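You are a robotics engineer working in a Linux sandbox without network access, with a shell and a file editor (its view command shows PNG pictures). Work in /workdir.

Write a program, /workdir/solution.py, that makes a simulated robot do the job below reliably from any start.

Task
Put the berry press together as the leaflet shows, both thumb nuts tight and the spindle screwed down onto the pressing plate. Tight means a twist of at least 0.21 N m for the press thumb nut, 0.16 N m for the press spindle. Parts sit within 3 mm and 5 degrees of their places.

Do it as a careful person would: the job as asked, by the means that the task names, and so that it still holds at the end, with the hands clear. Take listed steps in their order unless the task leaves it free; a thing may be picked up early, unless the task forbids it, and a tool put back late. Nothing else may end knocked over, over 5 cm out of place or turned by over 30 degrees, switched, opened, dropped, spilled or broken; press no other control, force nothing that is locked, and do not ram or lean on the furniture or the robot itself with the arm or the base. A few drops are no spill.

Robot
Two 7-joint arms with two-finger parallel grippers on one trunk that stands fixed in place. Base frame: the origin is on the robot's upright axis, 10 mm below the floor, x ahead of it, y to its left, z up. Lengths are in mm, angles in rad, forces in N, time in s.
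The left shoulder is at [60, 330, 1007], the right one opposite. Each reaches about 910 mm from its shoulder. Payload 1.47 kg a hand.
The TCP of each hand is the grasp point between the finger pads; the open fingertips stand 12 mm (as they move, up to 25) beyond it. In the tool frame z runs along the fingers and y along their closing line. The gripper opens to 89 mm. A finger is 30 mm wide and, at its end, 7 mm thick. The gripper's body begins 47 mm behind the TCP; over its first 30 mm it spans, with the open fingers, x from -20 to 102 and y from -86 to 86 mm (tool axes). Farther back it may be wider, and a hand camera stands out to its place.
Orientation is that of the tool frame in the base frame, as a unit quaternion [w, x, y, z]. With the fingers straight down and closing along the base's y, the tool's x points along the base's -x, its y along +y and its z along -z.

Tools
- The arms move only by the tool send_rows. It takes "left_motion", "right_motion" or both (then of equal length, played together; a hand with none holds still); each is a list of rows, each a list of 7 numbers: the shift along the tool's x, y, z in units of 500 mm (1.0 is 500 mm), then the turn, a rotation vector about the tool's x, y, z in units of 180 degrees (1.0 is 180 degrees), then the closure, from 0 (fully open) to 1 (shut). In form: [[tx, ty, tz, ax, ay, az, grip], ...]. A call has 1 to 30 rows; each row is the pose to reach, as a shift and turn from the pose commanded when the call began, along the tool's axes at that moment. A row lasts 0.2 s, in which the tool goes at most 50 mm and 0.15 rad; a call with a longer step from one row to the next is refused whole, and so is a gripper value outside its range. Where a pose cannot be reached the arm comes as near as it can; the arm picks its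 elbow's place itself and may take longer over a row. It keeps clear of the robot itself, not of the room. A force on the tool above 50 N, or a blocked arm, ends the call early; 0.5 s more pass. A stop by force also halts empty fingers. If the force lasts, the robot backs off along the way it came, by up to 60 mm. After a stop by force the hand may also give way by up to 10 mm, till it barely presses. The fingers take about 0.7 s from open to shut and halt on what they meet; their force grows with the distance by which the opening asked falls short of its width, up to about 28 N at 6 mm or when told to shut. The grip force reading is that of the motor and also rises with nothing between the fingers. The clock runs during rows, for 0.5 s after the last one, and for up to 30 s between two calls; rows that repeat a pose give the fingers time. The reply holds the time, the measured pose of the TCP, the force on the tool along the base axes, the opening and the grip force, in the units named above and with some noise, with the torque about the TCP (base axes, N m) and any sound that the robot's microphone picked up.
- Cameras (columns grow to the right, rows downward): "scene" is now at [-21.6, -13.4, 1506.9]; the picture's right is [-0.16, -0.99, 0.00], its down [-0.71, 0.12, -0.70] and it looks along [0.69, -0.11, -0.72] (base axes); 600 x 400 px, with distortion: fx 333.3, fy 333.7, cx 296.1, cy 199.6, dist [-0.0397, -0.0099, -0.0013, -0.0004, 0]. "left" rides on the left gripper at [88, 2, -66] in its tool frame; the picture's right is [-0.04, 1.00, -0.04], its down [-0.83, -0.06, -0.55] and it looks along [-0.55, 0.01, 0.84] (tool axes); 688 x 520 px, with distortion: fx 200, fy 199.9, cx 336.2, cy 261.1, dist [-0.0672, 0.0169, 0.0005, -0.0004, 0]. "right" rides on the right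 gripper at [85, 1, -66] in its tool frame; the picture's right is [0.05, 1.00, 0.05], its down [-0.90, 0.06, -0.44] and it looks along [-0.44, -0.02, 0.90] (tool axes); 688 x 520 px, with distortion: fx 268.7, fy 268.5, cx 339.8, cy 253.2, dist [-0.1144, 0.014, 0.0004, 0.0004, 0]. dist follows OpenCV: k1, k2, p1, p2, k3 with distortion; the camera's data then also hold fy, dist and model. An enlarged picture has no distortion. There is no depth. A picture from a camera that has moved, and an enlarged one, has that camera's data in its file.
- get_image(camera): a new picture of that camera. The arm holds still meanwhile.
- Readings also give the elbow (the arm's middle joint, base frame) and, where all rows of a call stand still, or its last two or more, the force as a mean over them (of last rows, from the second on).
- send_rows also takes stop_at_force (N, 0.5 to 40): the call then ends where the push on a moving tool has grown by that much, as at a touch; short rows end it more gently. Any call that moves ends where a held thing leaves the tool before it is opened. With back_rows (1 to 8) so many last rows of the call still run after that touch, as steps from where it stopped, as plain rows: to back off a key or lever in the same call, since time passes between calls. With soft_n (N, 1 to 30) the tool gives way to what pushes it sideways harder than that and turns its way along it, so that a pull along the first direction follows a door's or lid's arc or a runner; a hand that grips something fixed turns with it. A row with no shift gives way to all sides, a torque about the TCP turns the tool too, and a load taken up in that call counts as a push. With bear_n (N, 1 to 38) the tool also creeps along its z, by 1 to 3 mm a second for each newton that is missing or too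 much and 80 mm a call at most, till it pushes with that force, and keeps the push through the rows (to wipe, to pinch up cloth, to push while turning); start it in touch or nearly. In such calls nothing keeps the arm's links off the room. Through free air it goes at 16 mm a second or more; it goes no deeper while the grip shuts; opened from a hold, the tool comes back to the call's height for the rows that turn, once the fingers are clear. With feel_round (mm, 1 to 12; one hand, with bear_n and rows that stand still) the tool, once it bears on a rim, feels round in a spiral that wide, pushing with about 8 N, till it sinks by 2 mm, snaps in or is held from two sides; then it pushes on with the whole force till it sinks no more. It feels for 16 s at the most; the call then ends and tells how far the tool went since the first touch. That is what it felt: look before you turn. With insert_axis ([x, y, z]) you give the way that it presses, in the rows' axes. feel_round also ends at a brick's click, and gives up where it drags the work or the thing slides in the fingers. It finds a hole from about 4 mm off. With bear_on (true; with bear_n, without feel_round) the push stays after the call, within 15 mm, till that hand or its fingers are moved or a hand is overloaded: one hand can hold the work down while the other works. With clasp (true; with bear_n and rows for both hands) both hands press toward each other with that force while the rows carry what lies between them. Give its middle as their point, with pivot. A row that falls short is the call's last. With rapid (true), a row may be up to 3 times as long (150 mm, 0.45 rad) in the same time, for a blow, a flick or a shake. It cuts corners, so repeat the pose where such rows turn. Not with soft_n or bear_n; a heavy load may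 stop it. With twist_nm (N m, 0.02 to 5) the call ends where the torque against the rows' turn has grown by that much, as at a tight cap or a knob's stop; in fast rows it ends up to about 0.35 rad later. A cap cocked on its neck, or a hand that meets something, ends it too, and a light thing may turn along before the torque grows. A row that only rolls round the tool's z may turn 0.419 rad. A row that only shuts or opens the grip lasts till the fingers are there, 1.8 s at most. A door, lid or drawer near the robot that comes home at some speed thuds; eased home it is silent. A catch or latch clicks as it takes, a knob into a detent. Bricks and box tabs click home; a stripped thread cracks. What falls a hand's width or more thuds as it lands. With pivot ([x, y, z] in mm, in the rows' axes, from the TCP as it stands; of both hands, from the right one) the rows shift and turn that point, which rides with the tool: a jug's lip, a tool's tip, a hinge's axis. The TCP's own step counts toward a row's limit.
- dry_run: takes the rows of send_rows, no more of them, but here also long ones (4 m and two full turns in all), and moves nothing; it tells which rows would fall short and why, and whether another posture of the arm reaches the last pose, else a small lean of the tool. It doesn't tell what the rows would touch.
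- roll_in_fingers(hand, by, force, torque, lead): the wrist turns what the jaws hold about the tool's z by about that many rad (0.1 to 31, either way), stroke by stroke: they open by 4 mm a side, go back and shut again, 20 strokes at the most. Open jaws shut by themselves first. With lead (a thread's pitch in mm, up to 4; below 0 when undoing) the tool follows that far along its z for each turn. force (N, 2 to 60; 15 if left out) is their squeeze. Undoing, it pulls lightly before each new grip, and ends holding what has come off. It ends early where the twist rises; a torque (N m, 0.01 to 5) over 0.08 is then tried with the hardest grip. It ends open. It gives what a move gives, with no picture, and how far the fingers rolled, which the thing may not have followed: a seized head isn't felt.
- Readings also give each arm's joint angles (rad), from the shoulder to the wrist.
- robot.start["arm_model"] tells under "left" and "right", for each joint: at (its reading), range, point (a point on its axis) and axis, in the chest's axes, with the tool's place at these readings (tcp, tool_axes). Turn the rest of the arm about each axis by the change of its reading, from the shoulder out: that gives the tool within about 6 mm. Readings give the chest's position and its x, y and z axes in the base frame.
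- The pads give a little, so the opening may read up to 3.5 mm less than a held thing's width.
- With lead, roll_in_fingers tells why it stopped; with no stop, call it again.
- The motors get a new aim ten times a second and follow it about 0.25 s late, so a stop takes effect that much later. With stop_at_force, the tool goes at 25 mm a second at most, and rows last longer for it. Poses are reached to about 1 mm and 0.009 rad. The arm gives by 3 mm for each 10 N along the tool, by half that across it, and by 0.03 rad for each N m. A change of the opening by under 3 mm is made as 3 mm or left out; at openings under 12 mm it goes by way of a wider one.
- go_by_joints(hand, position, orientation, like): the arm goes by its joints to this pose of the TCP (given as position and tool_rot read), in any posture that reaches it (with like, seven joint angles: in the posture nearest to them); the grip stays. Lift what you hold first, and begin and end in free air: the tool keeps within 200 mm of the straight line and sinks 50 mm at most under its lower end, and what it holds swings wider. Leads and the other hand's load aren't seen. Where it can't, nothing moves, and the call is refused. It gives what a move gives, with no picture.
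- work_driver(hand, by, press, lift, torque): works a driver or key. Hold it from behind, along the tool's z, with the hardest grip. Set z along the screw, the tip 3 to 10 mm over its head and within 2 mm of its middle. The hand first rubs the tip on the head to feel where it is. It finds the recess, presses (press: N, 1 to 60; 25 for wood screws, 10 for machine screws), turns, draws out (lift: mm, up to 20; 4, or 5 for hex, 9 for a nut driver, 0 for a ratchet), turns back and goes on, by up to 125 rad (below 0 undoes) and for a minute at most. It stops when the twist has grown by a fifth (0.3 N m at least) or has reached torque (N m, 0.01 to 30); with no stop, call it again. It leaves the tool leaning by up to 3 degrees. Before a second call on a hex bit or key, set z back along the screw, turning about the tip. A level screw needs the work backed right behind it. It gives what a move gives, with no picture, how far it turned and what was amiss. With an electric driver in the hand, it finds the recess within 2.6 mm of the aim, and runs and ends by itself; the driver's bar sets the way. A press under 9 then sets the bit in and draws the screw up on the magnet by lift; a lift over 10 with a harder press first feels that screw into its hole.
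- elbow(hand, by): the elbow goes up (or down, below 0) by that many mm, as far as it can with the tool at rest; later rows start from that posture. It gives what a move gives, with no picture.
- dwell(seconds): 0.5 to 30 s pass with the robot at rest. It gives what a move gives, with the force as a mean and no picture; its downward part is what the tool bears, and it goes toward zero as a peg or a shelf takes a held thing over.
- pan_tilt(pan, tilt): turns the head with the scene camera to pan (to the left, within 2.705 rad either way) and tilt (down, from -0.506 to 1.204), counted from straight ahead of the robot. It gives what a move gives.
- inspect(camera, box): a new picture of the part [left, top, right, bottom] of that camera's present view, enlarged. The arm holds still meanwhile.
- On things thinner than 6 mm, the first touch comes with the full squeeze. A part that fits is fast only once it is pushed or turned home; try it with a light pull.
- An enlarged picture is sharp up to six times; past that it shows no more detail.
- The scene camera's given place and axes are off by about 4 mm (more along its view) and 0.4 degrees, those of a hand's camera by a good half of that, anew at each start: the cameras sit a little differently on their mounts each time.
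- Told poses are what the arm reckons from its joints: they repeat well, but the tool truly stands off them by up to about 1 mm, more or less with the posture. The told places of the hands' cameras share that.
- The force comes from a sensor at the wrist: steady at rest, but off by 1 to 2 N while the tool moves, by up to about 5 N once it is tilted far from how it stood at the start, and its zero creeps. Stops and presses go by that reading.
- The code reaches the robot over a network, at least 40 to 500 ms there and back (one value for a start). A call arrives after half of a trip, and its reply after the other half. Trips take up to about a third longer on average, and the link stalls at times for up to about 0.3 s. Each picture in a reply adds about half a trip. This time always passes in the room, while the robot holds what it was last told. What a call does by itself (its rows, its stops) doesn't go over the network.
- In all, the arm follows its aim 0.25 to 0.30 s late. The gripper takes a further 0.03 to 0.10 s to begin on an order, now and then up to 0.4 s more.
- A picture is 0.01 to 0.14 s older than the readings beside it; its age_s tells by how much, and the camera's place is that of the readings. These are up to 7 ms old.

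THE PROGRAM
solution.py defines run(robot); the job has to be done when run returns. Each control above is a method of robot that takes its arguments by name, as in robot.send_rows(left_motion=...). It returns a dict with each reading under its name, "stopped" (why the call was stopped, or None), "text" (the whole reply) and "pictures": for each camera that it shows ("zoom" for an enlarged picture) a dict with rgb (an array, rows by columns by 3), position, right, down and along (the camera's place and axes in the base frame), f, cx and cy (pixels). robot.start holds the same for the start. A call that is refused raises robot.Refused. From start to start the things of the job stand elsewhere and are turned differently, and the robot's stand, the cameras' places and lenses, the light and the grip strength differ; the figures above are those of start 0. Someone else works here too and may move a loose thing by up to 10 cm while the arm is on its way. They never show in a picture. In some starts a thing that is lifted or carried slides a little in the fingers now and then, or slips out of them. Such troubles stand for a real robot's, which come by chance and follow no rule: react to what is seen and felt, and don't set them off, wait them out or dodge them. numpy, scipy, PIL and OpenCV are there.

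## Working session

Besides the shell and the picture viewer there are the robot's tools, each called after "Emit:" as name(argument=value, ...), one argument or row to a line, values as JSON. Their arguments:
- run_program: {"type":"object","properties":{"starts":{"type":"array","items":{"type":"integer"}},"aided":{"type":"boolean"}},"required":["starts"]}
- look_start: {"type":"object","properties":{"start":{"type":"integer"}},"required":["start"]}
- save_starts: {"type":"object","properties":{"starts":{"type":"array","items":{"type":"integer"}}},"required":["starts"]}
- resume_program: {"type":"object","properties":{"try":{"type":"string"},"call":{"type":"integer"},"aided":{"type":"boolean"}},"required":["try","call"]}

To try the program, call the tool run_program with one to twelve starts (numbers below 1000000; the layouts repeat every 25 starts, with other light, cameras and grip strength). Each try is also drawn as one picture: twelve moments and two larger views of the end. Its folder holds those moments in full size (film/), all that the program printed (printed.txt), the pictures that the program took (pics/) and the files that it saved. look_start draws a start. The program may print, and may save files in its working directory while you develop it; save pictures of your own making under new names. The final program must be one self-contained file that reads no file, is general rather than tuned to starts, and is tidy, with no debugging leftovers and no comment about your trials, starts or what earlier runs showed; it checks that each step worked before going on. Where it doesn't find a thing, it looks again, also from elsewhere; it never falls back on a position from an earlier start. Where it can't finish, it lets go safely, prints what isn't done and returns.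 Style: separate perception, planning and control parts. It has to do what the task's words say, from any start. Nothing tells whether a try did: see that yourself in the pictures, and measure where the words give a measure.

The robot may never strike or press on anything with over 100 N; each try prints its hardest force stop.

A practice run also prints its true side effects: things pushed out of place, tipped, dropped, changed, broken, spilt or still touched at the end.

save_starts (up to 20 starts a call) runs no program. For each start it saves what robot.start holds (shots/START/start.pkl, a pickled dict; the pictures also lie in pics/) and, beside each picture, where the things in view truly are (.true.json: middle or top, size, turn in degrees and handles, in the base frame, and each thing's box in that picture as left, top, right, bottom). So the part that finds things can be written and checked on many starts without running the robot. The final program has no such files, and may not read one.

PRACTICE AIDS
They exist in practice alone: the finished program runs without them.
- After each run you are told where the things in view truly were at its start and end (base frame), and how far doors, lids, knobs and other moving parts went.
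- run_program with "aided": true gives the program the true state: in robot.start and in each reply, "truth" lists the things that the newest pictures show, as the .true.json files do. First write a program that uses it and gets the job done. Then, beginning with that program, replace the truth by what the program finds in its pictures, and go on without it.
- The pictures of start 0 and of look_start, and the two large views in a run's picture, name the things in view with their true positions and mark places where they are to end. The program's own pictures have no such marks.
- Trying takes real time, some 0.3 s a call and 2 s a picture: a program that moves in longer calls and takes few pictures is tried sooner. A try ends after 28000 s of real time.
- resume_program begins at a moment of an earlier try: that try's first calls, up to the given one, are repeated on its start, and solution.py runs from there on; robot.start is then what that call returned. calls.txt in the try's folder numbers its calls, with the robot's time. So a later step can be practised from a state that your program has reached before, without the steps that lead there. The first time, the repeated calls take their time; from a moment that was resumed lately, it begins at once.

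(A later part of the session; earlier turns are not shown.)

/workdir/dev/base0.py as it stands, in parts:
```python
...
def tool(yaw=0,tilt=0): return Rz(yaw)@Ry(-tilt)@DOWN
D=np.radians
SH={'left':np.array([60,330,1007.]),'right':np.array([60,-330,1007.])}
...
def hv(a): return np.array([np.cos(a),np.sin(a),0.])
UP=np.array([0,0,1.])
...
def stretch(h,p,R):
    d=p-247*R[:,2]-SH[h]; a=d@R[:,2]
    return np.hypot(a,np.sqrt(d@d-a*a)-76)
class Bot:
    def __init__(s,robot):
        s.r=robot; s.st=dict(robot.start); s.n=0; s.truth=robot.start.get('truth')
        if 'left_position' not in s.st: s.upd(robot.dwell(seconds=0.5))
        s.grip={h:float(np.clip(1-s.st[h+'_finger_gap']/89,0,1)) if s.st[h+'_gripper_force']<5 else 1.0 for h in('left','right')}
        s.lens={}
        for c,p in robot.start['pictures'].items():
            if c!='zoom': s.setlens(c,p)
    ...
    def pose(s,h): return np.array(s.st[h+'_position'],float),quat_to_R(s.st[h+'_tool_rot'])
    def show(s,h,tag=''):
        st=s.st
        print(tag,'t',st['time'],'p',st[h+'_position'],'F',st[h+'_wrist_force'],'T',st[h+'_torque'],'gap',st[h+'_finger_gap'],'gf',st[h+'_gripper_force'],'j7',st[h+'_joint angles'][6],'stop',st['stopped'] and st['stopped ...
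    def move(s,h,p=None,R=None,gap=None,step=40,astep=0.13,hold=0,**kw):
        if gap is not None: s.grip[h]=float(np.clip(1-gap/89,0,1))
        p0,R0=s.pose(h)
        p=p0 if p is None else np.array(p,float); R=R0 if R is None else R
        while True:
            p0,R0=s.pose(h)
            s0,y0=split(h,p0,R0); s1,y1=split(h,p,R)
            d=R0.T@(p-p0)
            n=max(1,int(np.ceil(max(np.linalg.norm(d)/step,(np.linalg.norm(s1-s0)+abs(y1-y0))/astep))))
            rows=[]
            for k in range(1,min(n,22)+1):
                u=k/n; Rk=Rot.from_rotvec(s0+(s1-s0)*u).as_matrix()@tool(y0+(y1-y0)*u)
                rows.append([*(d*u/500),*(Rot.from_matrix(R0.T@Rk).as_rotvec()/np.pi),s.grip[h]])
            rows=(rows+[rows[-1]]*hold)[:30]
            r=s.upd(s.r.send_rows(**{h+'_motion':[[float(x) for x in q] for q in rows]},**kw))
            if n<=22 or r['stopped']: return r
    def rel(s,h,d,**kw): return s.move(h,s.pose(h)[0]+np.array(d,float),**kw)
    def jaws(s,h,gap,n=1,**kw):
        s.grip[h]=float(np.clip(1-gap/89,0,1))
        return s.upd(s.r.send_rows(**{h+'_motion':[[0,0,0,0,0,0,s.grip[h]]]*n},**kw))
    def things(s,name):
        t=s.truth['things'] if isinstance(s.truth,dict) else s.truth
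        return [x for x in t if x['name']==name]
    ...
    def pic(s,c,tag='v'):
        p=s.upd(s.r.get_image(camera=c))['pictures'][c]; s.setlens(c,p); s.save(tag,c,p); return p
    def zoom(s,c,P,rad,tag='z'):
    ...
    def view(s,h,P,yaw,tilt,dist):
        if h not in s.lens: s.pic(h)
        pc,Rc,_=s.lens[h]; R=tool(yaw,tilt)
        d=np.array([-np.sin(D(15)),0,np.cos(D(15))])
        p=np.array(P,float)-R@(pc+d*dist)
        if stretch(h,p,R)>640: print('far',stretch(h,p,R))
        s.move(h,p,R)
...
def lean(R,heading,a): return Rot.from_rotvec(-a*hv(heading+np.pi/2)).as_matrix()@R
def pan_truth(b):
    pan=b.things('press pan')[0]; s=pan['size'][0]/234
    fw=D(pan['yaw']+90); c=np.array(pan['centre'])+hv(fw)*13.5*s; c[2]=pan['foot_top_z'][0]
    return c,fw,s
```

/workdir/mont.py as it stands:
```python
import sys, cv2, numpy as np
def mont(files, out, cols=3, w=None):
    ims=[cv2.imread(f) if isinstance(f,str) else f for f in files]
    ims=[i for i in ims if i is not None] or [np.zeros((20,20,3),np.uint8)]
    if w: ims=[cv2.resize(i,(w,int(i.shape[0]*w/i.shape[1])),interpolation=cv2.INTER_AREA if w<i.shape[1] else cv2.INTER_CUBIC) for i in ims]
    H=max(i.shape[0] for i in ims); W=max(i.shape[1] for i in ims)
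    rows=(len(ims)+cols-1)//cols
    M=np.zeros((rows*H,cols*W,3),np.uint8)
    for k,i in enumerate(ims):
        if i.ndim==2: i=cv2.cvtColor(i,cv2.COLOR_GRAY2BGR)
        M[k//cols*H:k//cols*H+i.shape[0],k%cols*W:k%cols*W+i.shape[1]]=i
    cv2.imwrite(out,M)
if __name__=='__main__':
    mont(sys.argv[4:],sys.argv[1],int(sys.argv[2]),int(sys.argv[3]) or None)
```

View /workdir/v/a.png

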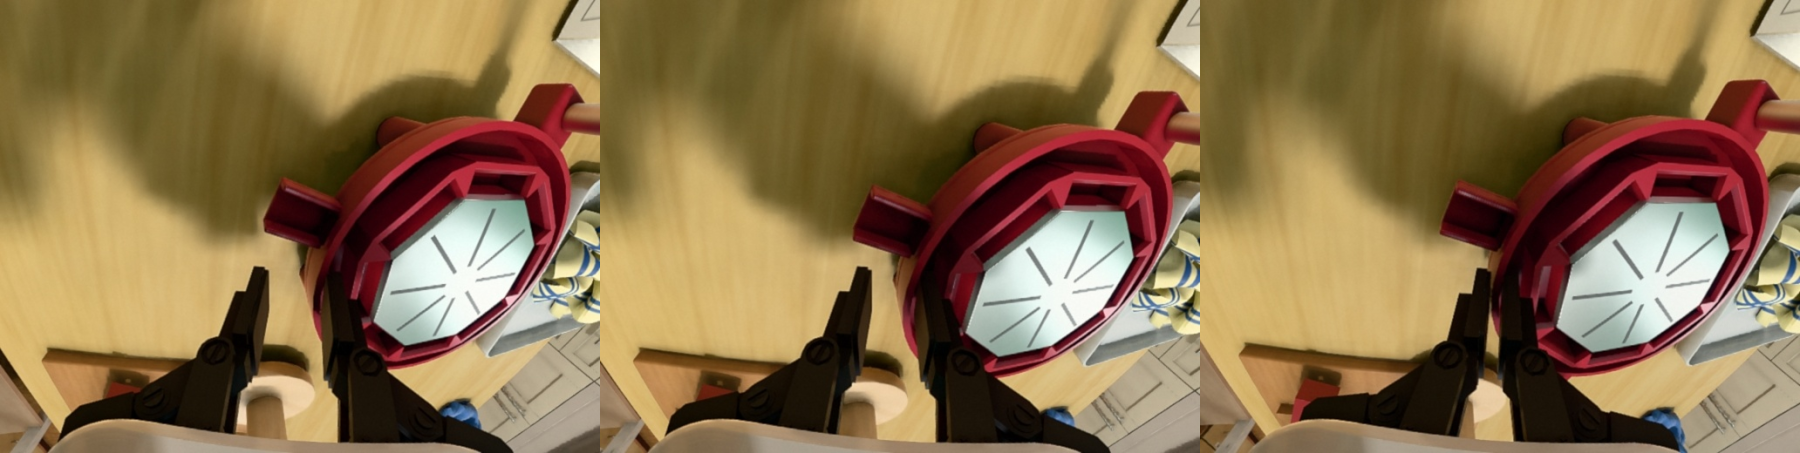

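```bash
cd /workdir; python3 - <<'E'
s=open('dev/base0.py').read()
s=s.replace("        s.lens={}\n","        s.lens={}; s.cmd={h:s.pose(h) for h in SH}\n")
s=s.replace("""        p0,R0=s.pose(h)
        p=p0 if""","""        p0,R0=s.cmd[h]
        p=p0 if""").replace("""            p0,R0=s.pose(h)
            s0,y0""","""            p0,R0=s.cmd[h]
            s0,y0""").replace("""            if n<=22 or""","""            s.cmd[h]=s.pose(h) if r['stopped'] or 'bear_n' in kw or 'soft_n' in kw else (p0+(p-p0)*u,Rk)
            if n<=22 or""").replace("s.move(h,s.pose(h)[0]+np","s.move(h,s.cmd[h][0]+np")
s=s.replace("'F',st[h+'_wrist_force']","'e',np.round(s.pose(h)[0]-s.cmd[h][0],1),np.round(np.degrees(Rot.from_matrix(s.pose(h)[1]@s.cmd[h][1].T).as_rotvec()),1),'F',st[h+'_wrist_force']")
s+='''
def tr(b,name):
    return ' | '.join(f"{t['centre']} yaw {t['yaw']} tilt {t['tilt']} z {t['foot_top_z']}" for t in b.things(name))
'''
open('dev/base0.py','w').write(s)
E
cat > dev/t3.py <<'E'
def run(robot):
    b=Bot(robot); h='right'
    c,fw,s=pan_truth(b)
    b.move('left',[500,400,1050],tool(0,0)); b.show('left')
    b.move(h,[560,-200,1050],tool(0,0)); b.show(h)
    sp=c-hv(fw)*116+UP*40
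    R=tool(fw,D(25))
    b.move(h,sp+UP*80-hv(fw)*10,R,gap=50); b.show(h)
    b.move(h,sp-R[:,2]*10,R,stop_at_force=6); b.show(h)
    b.jaws(h,0); b.show(h,'A')
    b.pic(h)
    d=-hv(fw)
    b.rel(h,UP*3,hold=2); b.show(h)
    for k in (8,12,30):
        b.rel(h,d*k,step=6); b.show(h)
    b.pic(h); print(tr(b,'press pan'))
    b.rel(h,-d*3); b.jaws(h,50); b.rel(h,UP*80+d*10)
    b.pic(h); c,fw,s=pan_truth(b)
    psi=fw+np.pi+D(22.5)
    R=lean(tool(psi-np.pi/2),psi+np.pi,D(4))
    p=c+hv(psi)*86+UP*44-R[:,2]*25; print(stretch(h,p,R))
    b.move(h,p+UP*50,R,gap=14); b.show(h)
    b.move(h,p,R,stop_at_force=5); b.show(h)
    b.rel(h,UP*1)
    b.jaws(h,0); b.show(h,'B')
    b.pic(h)
    for k in (8,12,30,60):
        b.rel(h,d*k,step=6); b.show(h)
    b.pic(h); print(tr(b,'press pan'))
E
cat dev/base0.py dev/t3.py > solution.py
```

```text
(no output)
```

Emit:
run_program(
  starts=[0],
  aided=true,
)

```text
start 0: the program ran to its end; ended at 52 s after 27 calls; force stops 0; side effects: none; picture: runs/007_start0/film.png
truly, at the start (base frame, mm): press pan middle [842.0, -128.0, 850.0], turned -103.0 degrees; basket stave middle [590.0, 188.0, 811.0], turned 89.0 degrees; basket stave middle [588.0, 104.0, 811.0], turned 89.0 degrees; basket stave middle [634.0, 187.0, 811.0], turned 89.0 degrees; basket stave middle [632.0, 103.0, 811.0], turned 89.0 degrees; basket stave middle [679.0, 186.0, 811.0], turned -91.0 degrees; basket stave middle [677.0, 102.0, 811.0], turned -91.0 degrees; basket stave middle [724.0, 185.0, 811.0], turned -91.0 degrees; basket stave middle [722.0, 101.0, 811.0], turned -91.0 degrees; basket hoop middle [715.0, -503.0, 772.0], turned -91.0 degrees; pressing plate middle [759.0, -320.0, 813.0], turned 143.0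 degrees; press beam middle [599.0, -409.0, 785.0], turned -109.0 degrees; press thumb nut middle [591.0, 275.0, 770.0], turned -139.0 degrees; press thumb nut middle [597.0, 335.0, 758.0], turned -88.0 degrees; press spindle middle [656.0, 309.0, 772.0], turned 106.0 degrees
truly, at the end (base frame, mm): press pan middle [786.0, -122.0, 850.0], turned -104.0 degrees; basket stave middle [590.0, 188.0, 811.0], turned 89.0 degrees; basket stave middle [588.0, 104.0, 811.0], turned 89.0 degrees; basket stave middle [634.0, 187.0, 811.0], turned 89.0 degrees; basket stave middle [632.0, 103.0, 811.0], turned 89.0 degrees; basket stave middle [679.0, 186.0, 811.0], turned -91.0 degrees; basket stave middle [677.0, 102.0, 811.0], turned -91.0 degrees; basket stave middle [724.0, 185.0, 811.0], turned -91.0 degrees; basket stave middle [722.0, 101.0, 811.0], turned -91.0 degrees; basket hoop middle [715.0, -503.0, 772.0], turned -91.0 degrees; pressing plate middle [759.0, -320.0, 813.0], turned 143.0 degrees; press beam middle [599.0, -409.0, 785.0], turned -109.0 degrees; press thumb nut middle [591.0, 275.0, 770.0], turned -139.0 degrees; press thumb nut middle [597.0, 335.0, 758.0], turned -88.0 degrees; press spindle middle [656.0, 309.0, 772.0], turned 106.0 degrees; stave board middle [689.0, 171.0, 773.0], turned -91.0 degrees

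 t 13.2 p [560.5, -199.8, 1050.3] e [0.5 0.2 0.3] [-0.   0.2  0.1] F [0.1, -0.3, 0.1] T [0.04, 0.01, 0.01] gap 88.8 gf 0.0 j7 0.213 stop None
 t 16.2 p [733.0, -103.2, 870.2] e [ 0.6 -0.5  0.2] [ 0.1 -0.1 -0.1] F [0.2, 0.2, 0.1] T [-0.03, 0.05, -0.01] gap 49.9 gf 0.2 j7 0.616 stop None
 t 20.7 p [737.5, -104.0, 798.7] e [-0.5 -0.  -0.4] [ 0.1 -0.1 -0.1] F [0.4, 0.0, 0.3] T [0.0, 0.08, 0.0] gap 49.9 gf 0.0 j7 0.628 stop None
A t 22.1 p [737.5, -104.2, 799.0] e [-0.5 -0.2 -0.1] [-0.1 -0.2 -0.1] F [-3.1, -1.8, 2.4] T [-0.05, 0.05, -0.13] gap 23.5 gf 27.5 j7 0.628 stop None
 t 24.1 p [737.6, -104.2, 799.1] e [-0.4 -0.2 -3. ] [-0.   0.  -0.1] F [0.2, -1.7, -5.1] T [-0.07, 0.08, -0.19] gap 23.5 gf 27.9 j7 0.627 stop None
 t 25.4 p [733.5, -103.4, 799.6] e [ 3.3 -1.2 -2.5] [-0.   0.  -0.1] F [8.0, -1.3, -8.6] T [-0.03, 0.19, 0.15] gap 23.5 gf 27.9 j7 0.634 stop None
 t 26.6 p [722.5, -101.5, 800.8] e [ 4.  -2.  -1.3] [ 0.1 -0.4 -0.2] F [7.7, -2.0, -6.1] T [0.04, 0.09, 0.04] gap 23.5 gf 28.1 j7 0.648 stop None
 t 28.6 p [695.7, -95.2, 804.9] e [ 6.4 -2.5  2.8] [-0.1 -0.7 -0.3] F [11.1, -2.4, -4.6] T [0.02, -0.12, -0.01] gap 23.5 gf 27.4 j7 0.691 stop None
[809.0, -122.0, 850.0] yaw -103.0 tilt 0 z [750.0, 951.0]
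611.3176358713989
 t 38.0 p [735.4, -138.7, 868.9] e [-0.2  0.8 -0. ] [-0.1 -0.2  0.1] F [0.3, 0.4, 0.4] T [-0.05, 0.05, 0.0] gap 13.7 gf 0.0 j7 -1.428 stop None
 t 41.0 p [736.4, -138.9, 826.4] e [0. 0. 0.] [0. 0. 0.] F [-0.6, -0.3, 0.7] T [0.0, 0.04, 0.0] gap 13.7 gf 0.0 j7 -1.419 stop stopped in row 2 (right hand): the force on the tool changed by as much as was asked; the commanded pose now l
B t 43.6 p [734.7, -139.0, 826.9] e [-1.7 -0.1 -0.5] [-0.   0.3  0. ] F [-2.3, 0.3, 0.7] T [-0.07, 0.19, -0.02] gap 5.5 gf 27.2 j7 -1.419 stop None
 t 45.3 p [732.4, -139.0, 827.2] e [ 3.8 -1.9 -0.2] [ 0.1 -0.6 -0.2] F [11.1, 0.7, 0.4] T [0.04, -0.09, -0.03] gap 5.5 gf 26.9 j7 -1.41 stop None
 t 46.5 p [721.6, -138.9, 828.7] e [ 4.7 -4.5  1.3] [-0.1 -0.9 -0.7] F [11.8, -1.3, 0.3] T [0.01, -0.16, -0.21] gap 5.3 gf 27.3 j7 -1.393 stop None
 t 48.2 p [690.1, -128.5, 826.6] e [0. 0. 0.] [0. 0. 0.] F [0.1, -0.3, -0.1] T [0.06, 0.01, 0.01] gap 0.0 gf 22.8 j7 -1.372 stop stopped in row 6 (right hand): the held thing left the tool; the commanded pose is now the measured one
 t 51.2 p [631.4, -115.2, 826.1] e [-0.2 -0.2 -0.5] [-0. -0.  0.] F [0.2, 0.1, 0.0] T [-0.01, 0.04, 0.01] gap 0.0 gf 22.6 j7 -1.309 stop None
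[786.0, -122.0, 850.0] yaw -104.0 tilt 0 z [750.0, 951.0]
```

```bash
cd /workdir; cat > dev/t3.py <<'E'
def run(robot):
    b=Bot(robot); h='right'
    c,fw,s=pan_truth(b)
    d=-hv(fw)
    for k in range(3):
        b.rel(h,UP*4,hold=2); b.show(h)
    b.pic(h); print(tr(b,'press pan'))
    b.rel(h,d*40,step=2); b.show(h)
    b.pic(h); print(tr(b,'press pan'))
    b.rel(h,-d*3-UP*10); b.jaws(h,50); b.rel(h,UP*80+d*10)
    b.pic(h); c,fw,s=pan_truth(b); print(tr(b,'press pan'))
    psi=fw+np.pi+D(22.5)
    R=lean(tool(psi-np.pi/2),psi+np.pi,D(10))
    p=c+hv(psi)*(62+10)+UP*44-R[:,2]*25; print(stretch(h,p,R))
    b.move(h,p-R[:,2]*50,R,gap=20); b.show(h)
    r=b.move(h,p,R,stop_at_force=5); b.show(h); print(r['stopped'])
    b.pic(h)
    for k,st in ((40,2),(40,4),(40,8)):
        b.rel(h,d*k,step=st); b.show(h)
        b.pic(h); print(tr(b,'press pan'))
    r=b.rel(h,d*60,step=5,bear_n=2); b.show(h); print(r['text'][-300:])
    b.pic(h); print(tr(b,'press pan'))
E
cat dev/base0.py dev/t3.py > solution.py; head -9 runs/007_start0/calls.txt
```

```text
1 5.1 s send_rows
2 6.6 s send_rows
3 11.8 s send_rows
4 13.2 s send_rows
5 16.2 s send_rows
6 20.7 s send_rows
7 22.1 s send_rows
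8 22.4 s get_image
9 24.1 s send_rows
```

Emit:
resume_program(
  try="007_start0",
  call=8,
  aided=true,
)

```text
start 0: the program ran to its end; ended at 60 s after 21 calls; force stops 0; side effects: none; picture: runs/008_start0/film.png
truly, at the start (base frame, mm): press pan middle [842.0, -128.0, 850.0], turned -103.0 degrees; basket stave middle [590.0, 188.0, 811.0], turned 89.0 degrees; basket stave middle [588.0, 104.0, 811.0], turned 89.0 degrees; basket stave middle [634.0, 187.0, 811.0], turned 89.0 degrees; basket stave middle [632.0, 103.0, 811.0], turned 89.0 degrees; basket stave middle [679.0, 186.0, 811.0], turned -91.0 degrees; basket stave middle [677.0, 102.0, 811.0], turned -91.0 degrees; basket stave middle [724.0, 185.0, 811.0], turned -91.0 degrees; basket stave middle [722.0, 101.0, 811.0], turned -91.0 degrees; basket hoop middle [715.0, -503.0, 772.0], turned -91.0 degrees; pressing plate middle [759.0, -320.0, 813.0], turned 143.0 degrees; press beam middle [599.0, -409.0, 785.0], turned -109.0 degrees; press thumb nut middle [591.0, 275.0, 770.0], turned -139.0 degrees; press thumb nut middle [597.0, 335.0, 758.0], turned -88.0 degrees; press spindle middle [656.0, 309.0, 772.0], turned 106.0 degrees
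truly, at the end (base frame, mm): press pan middle [805.0, -121.0, 850.0], turned -103.0 degrees; basket stave middle [590.0, 188.0, 811.0], turned 89.0 degrees; basket stave middle [588.0, 104.0, 811.0], turned 89.0 degrees; basket stave middle [634.0, 187.0, 811.0], turned 89.0 degrees; basket stave middle [632.0, 103.0, 811.0], turned 89.0 degrees; basket stave middle [679.0, 186.0, 811.0], turned -91.0 degrees; basket stave middle [677.0, 102.0, 811.0], turned -91.0 degrees; basket stave middle [724.0, 185.0, 811.0], turned -91.0 degrees; basket stave middle [722.0, 101.0, 811.0], turned -91.0 degrees; basket hoop middle [715.0, -503.0, 772.0], turned -91.0 degrees; pressing plate middle [759.0, -320.0, 813.0], turned 143.0 degrees; press beam middle [599.0, -409.0, 785.0], turned -109.0 degrees; press thumb nut middle [591.0, 275.0, 770.0], turned -139.0 degrees; press thumb nut middle [597.0, 335.0, 758.0], turned -88.0 degrees; press spindle middle [656.0, 309.0, 772.0], turned 106.0 degrees; stave board middle [689.0, 171.0, 773.0], turned -91.0 degrees
 t 24.0 p [737.8, -104.2, 799.0] e [ 0.1  0.  -3.9] [0.2 0.4 0. ] F [0.4, -1.9, -6.7] T [0.03, 0.05, -0.02] gap 23.5 gf 28.2 j7 0.625 stop None
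 t 25.4 p [738.4, -104.4, 801.9] e [ 0.7 -0.2 -5. ] [ 0.1  0.9 -0. ] F [3.8, -0.2, -10.3] T [0.03, 0.36, 0.07] gap 23.5 gf 28.0 j7 0.618 stop None
 t 26.8 p [739.2, -104.6, 805.9] e [ 1.5 -0.4 -5. ] [ 0.1  0.8 -0. ] F [5.6, -0.7, -10.7] T [0.04, 0.36, 0.01] gap 23.5 gf 27.6 j7 0.618 stop None
[846.0, -129.0, 854.0] yaw -103.0 tilt 2 z [749.0, 958.0]
 t 32.2 p [702.0, -96.7, 807.1] e [ 3.3 -1.5 -3.8] [ 0.1  0.3 -0.1] F [6.4, -1.6, -10.3] T [0.0, 0.16, -0.02] gap 23.5 gf 27.9 j7 0.674 stop None
[809.0, -122.0, 853.0] yaw -103.0 tilt 2 z [749.0, 958.0]
[805.0, -121.0, 850.0] yaw -103.0 tilt 0 z [750.0, 951.0]
593.7037714597194
 t 42.1 p [735.3, -138.0, 867.6] e [ 1.   0.1 -0.3] [-0.   0.2  0. ] F [0.4, 0.4, -0.2] T [-0.06, 0.06, -0.01] gap 19.7 gf 0.0 j7 -1.398 stop None
 t 44.7 p [740.3, -136.7, 834.6] e [0. 0. 0.] [0. 0. 0.] F [0.1, -0.1, 0.7] T [-0.02, 0.03, 0.01] gap 19.7 gf 0.0 j7 -1.393 stop stopped in row 2 (right hand): the force on the tool changed by as much as was asked; the commanded pose now l
stopped in row 2 (right hand): the force on the tool changed by as much as was asked; the commanded pose now lies on the row's line, as far along as the tool got
 t 50.1 p [701.9, -128.1, 834.8] e [ 0.6 -0.4  0.2] [ 0.1 -0.1  0.1] F [0.4, 0.0, 0.4] T [0.01, 0.07, 0.01] gap 19.7 gf 0.1 j7 -1.349 stop None
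[805.0, -121.0, 850.0] yaw -103.0 tilt 0 z [750.0, 951.0]
 t 53.5 p [662.1, -118.6, 834.6] e [-0.3  0.1  0. ] [ 0.1 -0.1  0.1] F [0.2, 0.1, -0.2] T [-0.01, 0.03, 0.0] gap 19.7 gf 0.2 j7 -1.302 stop None
[805.0, -121.0, 850.0] yaw -103.0 tilt 0 z [750.0, 951.0]
 t 56.1 p [623.4, -109.5, 834.6] e [0.  0.2 0. ] [-0.  -0.2  0.2] F [0.2, 0.1, 0.0] T [-0.01, 0.04, 0.01] gap 19.7 gf 0.0 j7 -1.251 stop None
[805.0, -121.0, 850.0] yaw -103.0 tilt 0 z [750.0, 951.0]
 t 59.8 p [566.5, -96.9, 824.2] e [0. 0. 0.] [0. 0. 0.] F [0.2, 0.2, 0.4] T [-0.03, 0.05, 0.0] gap 19.7 gf 0.0 j7 -1.164 stop None
ght_joint angles: [0.326, 0.38, 0.12, 2.037, -0.171, 0.567, -1.164]
right_elbow: [207.1, -274.2, 1259.9]
right joints allow a turn about the tool's z of: [5.061, -2.443]
chest position: [0.1, 0.1, 1007.1]
chest axes: [[1.0, 0.0, 0.0], [0.0, 1.0, 0.0], [0.0, 0.0, 1.0]]
head pan, tilt: [-0.164, 0.801]
[805.0, -121.0, 850.0] yaw -103.0 tilt 0 z [750.0, 951.0]
```

```bash
cd /workdir; python3 - <<'E'
import cv2
from mont import mont
a=cv2.imread('runs/008_start0/004_v_right.jpg')[200:480,230:600]
b=cv2.imread('runs/007_start0/001_v_right.jpg')[120:400,170:540]
mont([a,b],'v/a.png',2,750)
E
```

```text
(no output)
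```

View /workdir/v/a.png

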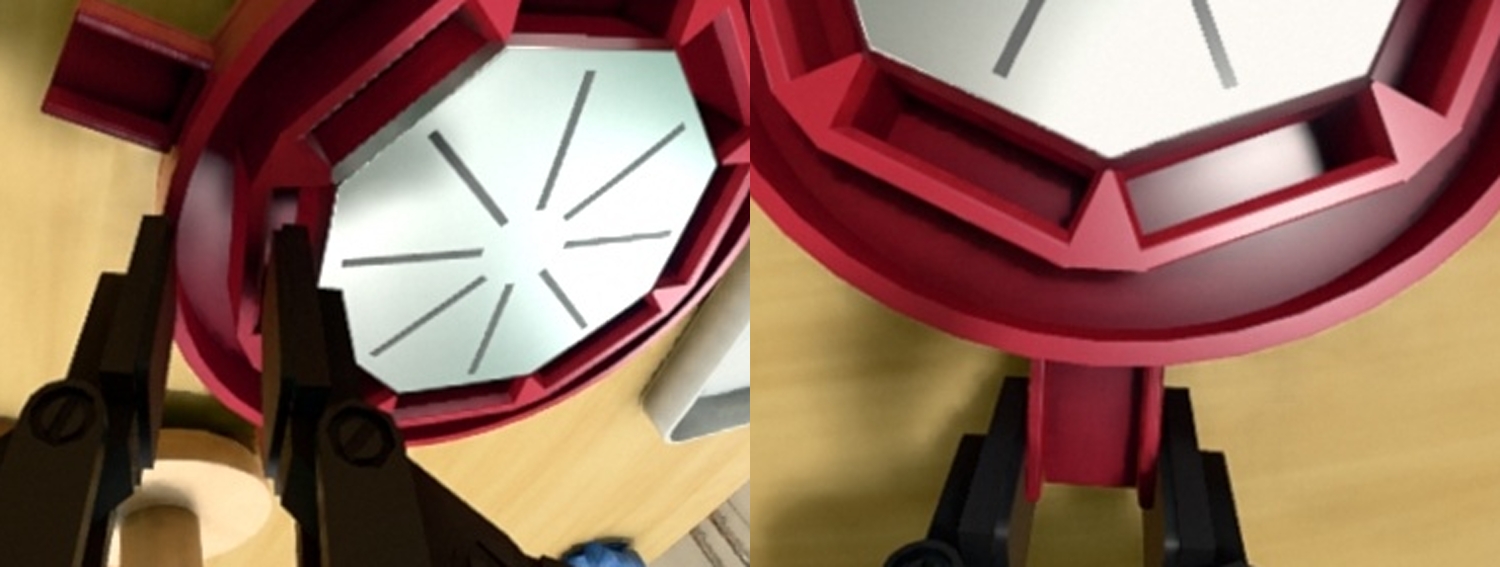

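```bash
cd /workdir; cat > dev/t3.py <<'E'
def run(robot):
    b=Bot(robot); h='right'
    b.jaws(h,50); b.rel(h,UP*80)
    for rad,gap,tilt in ((86.5,20,12),(68,9,10)):
        b.pic(h); c,fw,s=pan_truth(b); print(tr(b,'press pan'))
        d=hv(D(172))
        psi=fw+np.pi+D(22.5)
        R=lean(tool(psi-np.pi/2),psi+np.pi,D(tilt))
        p=c+hv(psi)*rad+UP*52-R[:,2]*25
        b.move(h,p-R[:,2]*50,R,gap=gap)
        r=b.move(h,p+R[:,2]*6,R,stop_at_force=5); b.show(h)
        for k,st in ((30,2),(30,4),(40,8)):
            b.rel(h,d*k,step=st,bear_n=3); b.show(h)
            b.pic(h); print(tr(b,'press pan'))
        b.rel(h,-d*5); b.rel(h,-R[:,2]*60)
    b.pic(h); c,fw,s=pan_truth(b)
    b.rel(h,[-100,0,150])
    post=c+hv(fw-np.pi/2)*104+UP*150
    R=tool(0,D(50))
    b.move(h,post-R[:,2]*80,R,gap=50); b.move(h,post-R[:,2]*5,R,stop_at_force=6); b.jaws(h,0); b.show(h)
    for k,st in((5,1),(5,1),(5,1),(5,1),(10,5)):
        b.rel(h,-UP*k,step=st); b.show(h)
    b.rel(h,UP*0,hold=8); b.show(h)
E
cat dev/base0.py dev/t3.py > solution.py
```

```text
(no output)
```

Emit:
resume_program(
  try="007_start0",
  call=8,
  aided=true,
)

```text
start 0: the program ran to its end; ended at 86 s after 35 calls; force stops 0; side effects: bp pan is still touched; picture: runs/009_start0/film.png
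truly, at the start (base frame, mm): press pan middle [842.0, -128.0, 850.0], turned -103.0 degrees; basket stave middle [590.0, 188.0, 811.0], turned 89.0 degrees; basket stave middle [588.0, 104.0, 811.0], turned 89.0 degrees; basket stave middle [634.0, 187.0, 811.0], turned 89.0 degrees; basket stave middle [632.0, 103.0, 811.0], turned 89.0 degrees; basket stave middle [679.0, 186.0, 811.0], turned -91.0 degrees; basket stave middle [677.0, 102.0, 811.0], turned -91.0 degrees; basket stave middle [724.0, 185.0, 811.0], turned -91.0 degrees; basket stave middle [722.0, 101.0, 811.0], turned -91.0 degrees; basket hoop middle [715.0, -503.0, 772.0], turned -91.0 degrees; pressing plate middle [759.0, -320.0, 813.0], turned 143.0 degrees; press beam middle [599.0, -409.0, 785.0], turned -109.0 degrees; press thumb nut middle [591.0, 275.0, 770.0], turned -139.0 degrees; press thumb nut middle [597.0, 335.0, 758.0], turned -88.0 degrees; press spindle middle [656.0, 309.0, 772.0], turned 106.0 degrees
truly, at the end (base frame, mm): press pan middle [681.0, -120.0, 850.0], turned -111.0 degrees; basket stave middle [590.0, 188.0, 811.0], turned 89.0 degrees; basket stave middle [588.0, 104.0, 811.0], turned 89.0 degrees; basket stave middle [634.0, 187.0, 811.0], turned 89.0 degrees; basket stave middle [632.0, 103.0, 811.0], turned 89.0 degrees; basket stave middle [679.0, 186.0, 811.0], turned -91.0 degrees; basket stave middle [677.0, 102.0, 811.0], turned -91.0 degrees; basket stave middle [724.0, 185.0, 811.0], turned -91.0 degrees; basket stave middle [722.0, 101.0, 811.0], turned -91.0 degrees; basket hoop middle [715.0, -503.0, 772.0], turned -91.0 degrees; pressing plate middle [759.0, -320.0, 813.0], turned 143.0 degrees; press beam middle [599.0, -409.0,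 785.0], turned -109.0 degrees; press thumb nut middle [591.0, 275.0, 770.0], turned -139.0 degrees; press thumb nut middle [597.0, 335.0, 758.0], turned -88.0 degrees; press spindle middle [656.0, 309.0, 772.0], turned 106.0 degrees; hoop board middle [675.0, -434.0, 762.0], turned -91.0 degrees
 l
 t 38.0 p [747.7, -144.4, 821.3] e [0. 0. 0.] [0. 0. 0.] F [15.3, -0.7, 6.0] T [0.09, -0.23, -0.26] gap 22.3 gf 8.1 j7 -1.374 stop None
[832.0, -128.0, 850.0] yaw -103.0 tilt 0 z [750.0, 951.0]
 t 40.9 p [721.6, -141.9, 821.0] e [0. 0. 0.] [0. 0. 0.] F [16.3, -2.4, 9.0] T [0.08, -0.28, -0.3] gap 22.8 gf 8.9 j7 -1.339 stop None
[807.0, -127.0, 850.0] yaw -104.0 tilt 0 z [750.0, 951.0]
 t 43.3 p [685.0, -137.7, 821.2] e [0. 0. 0.] [0. 0. 0.] F [18.9, -3.6, 11.6] T [0.0, -0.46, -0.37] gap 23.3 gf 10.0 j7 -1.292 stop None
[770.0, -132.0, 850.0] yaw -114.0 tilt 0 z [750.0, 951.0]
[765.0, -131.0, 850.0] yaw -113.0 tilt 0 z [750.0, 951.0]
 t 50.4 p [689.0, -129.1, 825.2] e [0. 0. 0.] [0. 0. 0.] F [-0.1, 0.2, 1.0] T [-0.02, 0.06, 0.0] gap 9.1 gf 0.0 j7 -1.175 stop stopped in row 2 (right hand): the force on the tool changed by as much as was asked; the commanded pose now l
 t 54.4 p [671.4, -129.6, 824.2] e [0. 0. 0.] [0. 0. 0.] F [15.6, -2.9, 5.2] T [0.01, -0.26, -0.25] gap 12.0 gf 8.2 j7 -1.131 stop None
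[752.0, -128.0, 850.0] yaw -111.0 tilt 0 z [750.0, 951.0]
 t 57.2 p [642.7, -126.7, 824.1] e [0. 0. 0.] [0. 0. 0.] F [15.6, -3.5, 7.6] T [0.02, -0.28, -0.26] gap 11.3 gf 8.1 j7 -1.098 stop None
[723.0, -124.0, 850.0] yaw -110.0 tilt 0 z [750.0, 951.0]
 t 59.6 p [605.3, -122.2, 823.5] e [0. 0. 0.] [0. 0. 0.] F [16.8, -3.6, 9.1] T [0.22, -0.25, -0.91] gap 12.0 gf 9.2 j7 -1.042 stop None
[685.0, -121.0, 850.0] yaw -112.0 tilt 0 z [750.0, 951.0]
 t 74.6 p [646.5, -222.2, 891.2] e [ -6.   -0.3 -12. ] [-0.6  1.9  1.6] F [-2.5, -9.5, 1.7] T [0.23, 0.13, -0.03] gap 13.9 gf 28.2 j7 2.021 stop None
 t 76.5 p [646.5, -222.2, 891.1] e [-6.  -0.3 -7.1] [-0.6  1.9  1.8] F [-5.8, -9.9, 9.0] T [0.22, 0.17, -0.06] gap 13.9 gf 27.8 j7 2.028 stop None
 t 78.3 p [646.6, -222.1, 890.9] e [-5.9 -0.2 -2.3] [-0.7  1.5  1.6] F [-8.6, -10.4, 15.9] T [0.15, 0.26, -0.06] gap 13.9 gf 28.1 j7 2.058 stop None
 t 80.1 p [647.7, -222.1, 888.5] e [-4.8 -0.2  0.3] [-0.7  1.   1.5] F [-7.6, -10.8, 19.4] T [0.21, 0.02, -0.12] gap 13.9 gf 27.8 j7 2.094 stop None
 t 82.0 p [648.4, -222.0, 885.8] e [-4.1 -0.1  2.6] [-0.5  0.8  1.7] F [-6.2, -10.2, 21.0] T [0.25, 0.04, -0.08] gap 13.7 gf 27.8 j7 2.119 stop None
 t 83.2 p [650.3, -221.9, 878.6] e [-2.2  0.   5.4] [-0.5  0.5  1.7] F [-4.4, -10.4, 25.3] T [0.39, 0.03, 0.0] gap 13.7 gf 28.2 j7 2.162 stop None
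 t 85.8 p [650.5, -221.9, 878.2] e [-2.  0.  5.] [-0.5  0.4  1.7] F [-3.5, -10.1, 24.6] T [0.37, 0.05, -0.04] gap 13.7 gf 27.9 j7 2.164 stop None
```

```bash
cd /workdir; head -14 runs/009_start0/printed.txt | cut -c1-170
```

```text
[842.0, -128.0, 850.0] yaw -103.0 tilt 0 z [750.0, 951.0]
 t 34.0 p [765.6, -145.5, 823.4] e [0. 0. 0.] [0. 0. 0.] F [-1.3, -0.8, 1.0] T [-0.03, 0.04, 0.03] gap 20.4 gf 0.1 j7 -1.408 stop stopped in row 2 (right hand): the force
 t 38.0 p [747.7, -144.4, 821.3] e [0. 0. 0.] [0. 0. 0.] F [15.3, -0.7, 6.0] T [0.09, -0.23, -0.26] gap 22.3 gf 8.1 j7 -1.374 stop None
[832.0, -128.0, 850.0] yaw -103.0 tilt 0 z [750.0, 951.0]
 t 40.9 p [721.6, -141.9, 821.0] e [0. 0. 0.] [0. 0. 0.] F [16.3, -2.4, 9.0] T [0.08, -0.28, -0.3] gap 22.8 gf 8.9 j7 -1.339 stop None
[807.0, -127.0, 850.0] yaw -104.0 tilt 0 z [750.0, 951.0]
 t 43.3 p [685.0, -137.7, 821.2] e [0. 0. 0.] [0. 0. 0.] F [18.9, -3.6, 11.6] T [0.0, -0.46, -0.37] gap 23.3 gf 10.0 j7 -1.292 stop None
[770.0, -132.0, 850.0] yaw -114.0 tilt 0 z [750.0, 951.0]
[765.0, -131.0, 850.0] yaw -113.0 tilt 0 z [750.0, 951.0]
 t 50.4 p [689.0, -129.1, 825.2] e [0. 0. 0.] [0. 0. 0.] F [-0.1, 0.2, 1.0] T [-0.02, 0.06, 0.0] gap 9.1 gf 0.0 j7 -1.175 stop stopped in row 2 (right hand): the force on
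 t 54.4 p [671.4, -129.6, 824.2] e [0. 0. 0.] [0. 0. 0.] F [15.6, -2.9, 5.2] T [0.01, -0.26, -0.25] gap 12.0 gf 8.2 j7 -1.131 stop None
[752.0, -128.0, 850.0] yaw -111.0 tilt 0 z [750.0, 951.0]
 t 57.2 p [642.7, -126.7, 824.1] e [0. 0. 0.] [0. 0. 0.] F [15.6, -3.5, 7.6] T [0.02, -0.28, -0.26] gap 11.3 gf 8.1 j7 -1.098 stop None
[723.0, -124.0, 850.0] yaw -110.0 tilt 0 z [750.0, 951.0]
```

```bash
cd /workdir
cat > dev/t2.py <<'E'
def run(robot):
    t0=time.time()
    b=Bot(robot); h='right'
    c,fw,s=pan_truth(b)
    b.rel(h,UP*7,hold=2); b.show(h)
    p0=b.cmd[h][0]; rear=p0+hv(fw)*185; p1=np.array([460,-62,p0[2]])
    for k in range(1,141):
        p=p0+(p1-p0)*k/140; e=(rear-p)/np.linalg.norm(rear-p); rear=p+e*185; fw=np.arctan2(e[1],e[0])
        if k%20==0:
            b.move(h,p,tool(fw,D(25)),step=2.5); b.show(h)
    b.pic(h,'drag')
    b.rel(h,hv(fw)*2-UP*6);b.show(h); b.jaws(h,50); b.rel(h,-b.cmd[h][1][:,2]*60); b.rel(h,UP*170,gap=89)
    b.pic(h); c,fw,s=pan_truth(b); print(c,np.degrees(fw))
    P=c+UP*65
    for yaw,tilt,dist in [(100,-5,320),(0,15,290),(0,50,300),(0,-10,290),(-80,-10,320)]:
        b.view('right',P,D(yaw),D(tilt),dist); b.zoom('right',P,130,'pan')
    b.move('right',[400,-200,1000],tool(D(20),D(50)))
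    b.move('right',[420,-200,900],tool(D(30),D(68))); b.show('right'); b.zoom('right',c+UP*100,130,'side')
    b.zoom('right',c+UP*180-hv(fw+np.pi/2)*104,30,'post')
    b.move('right',[400,-520,1050],tool(0,0))
    b.pic('scene'); b.zoom('scene',c+UP*90,140,'pan')
    for yaw,tilt,dist in [(-40,15,300),(-130,0,280),(50,0,280),(-40,45,300)]:
        b.view('left',P,D(yaw),D(tilt),dist); b.zoom('left',P,130,'pan')
    b.pic('left','full')
    b.move('left',[500,200,1000],tool(0,0)); b.show('left')
    print(time.time()-t0)
E
cat dev/base0.py dev/t2.py > solution.py
```

```text
(no output)
```

Emit:
resume_program(
  try="007_start0",
  call=8,
  aided=true,
)

```text
start 0: the program ran to its end; ended at 119 s after 43 calls; force stops 0; side effects: none; picture: runs/010_start0/film.png
truly, at the start (base frame, mm): press pan middle [842.0, -128.0, 850.0], turned -103.0 degrees; basket stave middle [590.0, 188.0, 811.0], turned 89.0 degrees; basket stave middle [588.0, 104.0, 811.0], turned 89.0 degrees; basket stave middle [634.0, 187.0, 811.0], turned 89.0 degrees; basket stave middle [632.0, 103.0, 811.0], turned 89.0 degrees; basket stave middle [679.0, 186.0, 811.0], turned -91.0 degrees; basket stave middle [677.0, 102.0, 811.0], turned -91.0 degrees; basket stave middle [724.0, 185.0, 811.0], turned -91.0 degrees; basket stave middle [722.0, 101.0, 811.0], turned -91.0 degrees; basket hoop middle [715.0, -503.0, 772.0], turned -91.0 degrees; pressing plate middle [759.0, -320.0, 813.0], turned 143.0 degrees; press beam middle [599.0, -409.0, 785.0], turned -109.0 degrees; press thumb nut middle [591.0, 275.0, 770.0], turned -139.0 degrees; press thumb nut middle [597.0, 335.0, 758.0], turned -88.0 degrees; press spindle middle [656.0, 309.0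, 772.0], turned 106.0 degrees
truly, at the end (base frame, mm): press pan middle [581.0, -85.0, 850.0], turned -100.0 degrees; basket stave middle [590.0, 188.0, 811.0], turned 89.0 degrees; basket stave middle [588.0, 104.0, 811.0], turned 89.0 degrees; basket stave middle [634.0, 187.0, 811.0], turned 89.0 degrees; basket stave middle [632.0, 103.0, 811.0], turned 89.0 degrees; basket stave middle [679.0, 186.0, 811.0], turned -91.0 degrees; basket stave middle [677.0, 102.0, 811.0], turned -91.0 degrees; basket stave middle [724.0, 185.0, 811.0], turned -91.0 degrees; basket stave middle [722.0, 101.0, 811.0], turned -91.0 degrees; basket hoop middle [715.0, -503.0, 772.0], turned -91.0 degrees; pressing plate middle [759.0, -320.0, 813.0], turned 143.0 degrees; press beam middle [599.0, -409.0, 785.0], turned -109.0 degrees; press thumb nut middle [591.0, 275.0, 770.0], turned -139.0 degrees; press thumb nut middle [597.0, 335.0, 758.0], turned -88.0 degrees; press spindle middle [656.0, 309.0, 772.0], turned 106.0 degrees; stave board middle [689.0, 171.0, 773.0], turned -91.0 degrees
 t 24.0 p [737.8, -104.2, 799.1] e [ 0.1  0.  -6.8] [ 0.1  0.6 -0. ] F [5.0, 0.1, -8.2] T [0.03, 0.07, -0.11] gap 23.5 gf 27.7 j7 0.621 stop None
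 t 28.2 p [700.5, -101.1, 800.3] e [ 2.5 -2.9 -5.6] [-0.2  0.7 -0. ] F [7.5, -1.7, -8.0] T [-0.11, 0.12, -0.1] gap 23.5 gf 28.2 j7 0.642 stop None
 t 32.4 p [660.6, -95.0, 801.5] e [ 2.2 -2.9 -4.4] [-0.1  0.5  0. ] F [8.4, -1.3, -7.6] T [-0.18, 0.11, -0.06] gap 23.5 gf 28.1 j7 0.689 stop None
 t 36.7 p [622.3, -88.8, 802.8] e [ 3.6 -2.7 -3.1] [-0.2  0.3 -0.4] F [8.2, -1.8, -6.1] T [-0.02, 0.12, -0.05] gap 23.5 gf 27.7 j7 0.756 stop None
 t 41.0 p [583.6, -82.9, 804.1] e [ 4.6 -2.8 -1.8] [-0.2  0.1 -0.4] F [8.2, -2.4, -4.8] T [0.09, 0.02, -0.09] gap 23.5 gf 27.7 j7 0.834 stop None
 t 45.1 p [544.9, -77.1, 805.3] e [ 5.6 -3.  -0.6] [ 0.2 -0.1 -0.3] F [10.5, -1.3, -4.2] T [-0.14, 0.05, 0.09] gap 23.5 gf 28.2 j7 0.883 stop None
 t 49.3 p [505.1, -70.4, 806.1] e [ 5.4 -2.4  0.2] [ 0.2  0.  -0.5] F [9.7, -2.5, -3.2] T [0.0, 0.05, -0.09] gap 23.5 gf 27.4 j7 0.99 stop None
 t 53.6 p [465.6, -64.3, 806.9] e [ 5.6 -2.3  1. ] [ 0.2 -0.3 -0.5] F [11.0, -2.4, -2.3] T [-0.09, -0.05, -0.04] gap 23.5 gf 27.8 j7 1.119 stop None
 t 55.1 p [465.6, -64.2, 806.8] e [ 3.6 -1.9  6.9] [ 0.1 -0.5 -0.6] F [0.6, -7.3, 14.6] T [-0.23, -0.13, -0.08] gap 23.5 gf 28.1 j7 1.122 stop None
[594.29490467 -87.3442504  750.        ] -10.0
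 t 87.5 p [421.3, -199.9, 901.3] e [1.3 0.1 1.3] [0.1 0.1 0.3] F [0.5, 0.2, 0.1] T [-0.02, 0.05, 0.02] gap 88.8 gf 0.0 j7 1.669 stop None
far 658.1894483406868
far 653.7578516418736
 t 118.9 p [466.7, 189.9, 995.7] e [-33.3 -10.1  -4.3] [-1.3 -0.9  6.4] F [0.3, -0.1, -0.4] T [0.01, 0.04, 0.0] gap 88.8 gf 0.0 j7 0.506 stop None
98.19616055488586
```

```bash
cd /workdir; python3 mont.py v/a.png 2 750 runs/010_start0/00[489]_*.jpg runs/010_start0/011*.jpg
```

```text
(no output)
```

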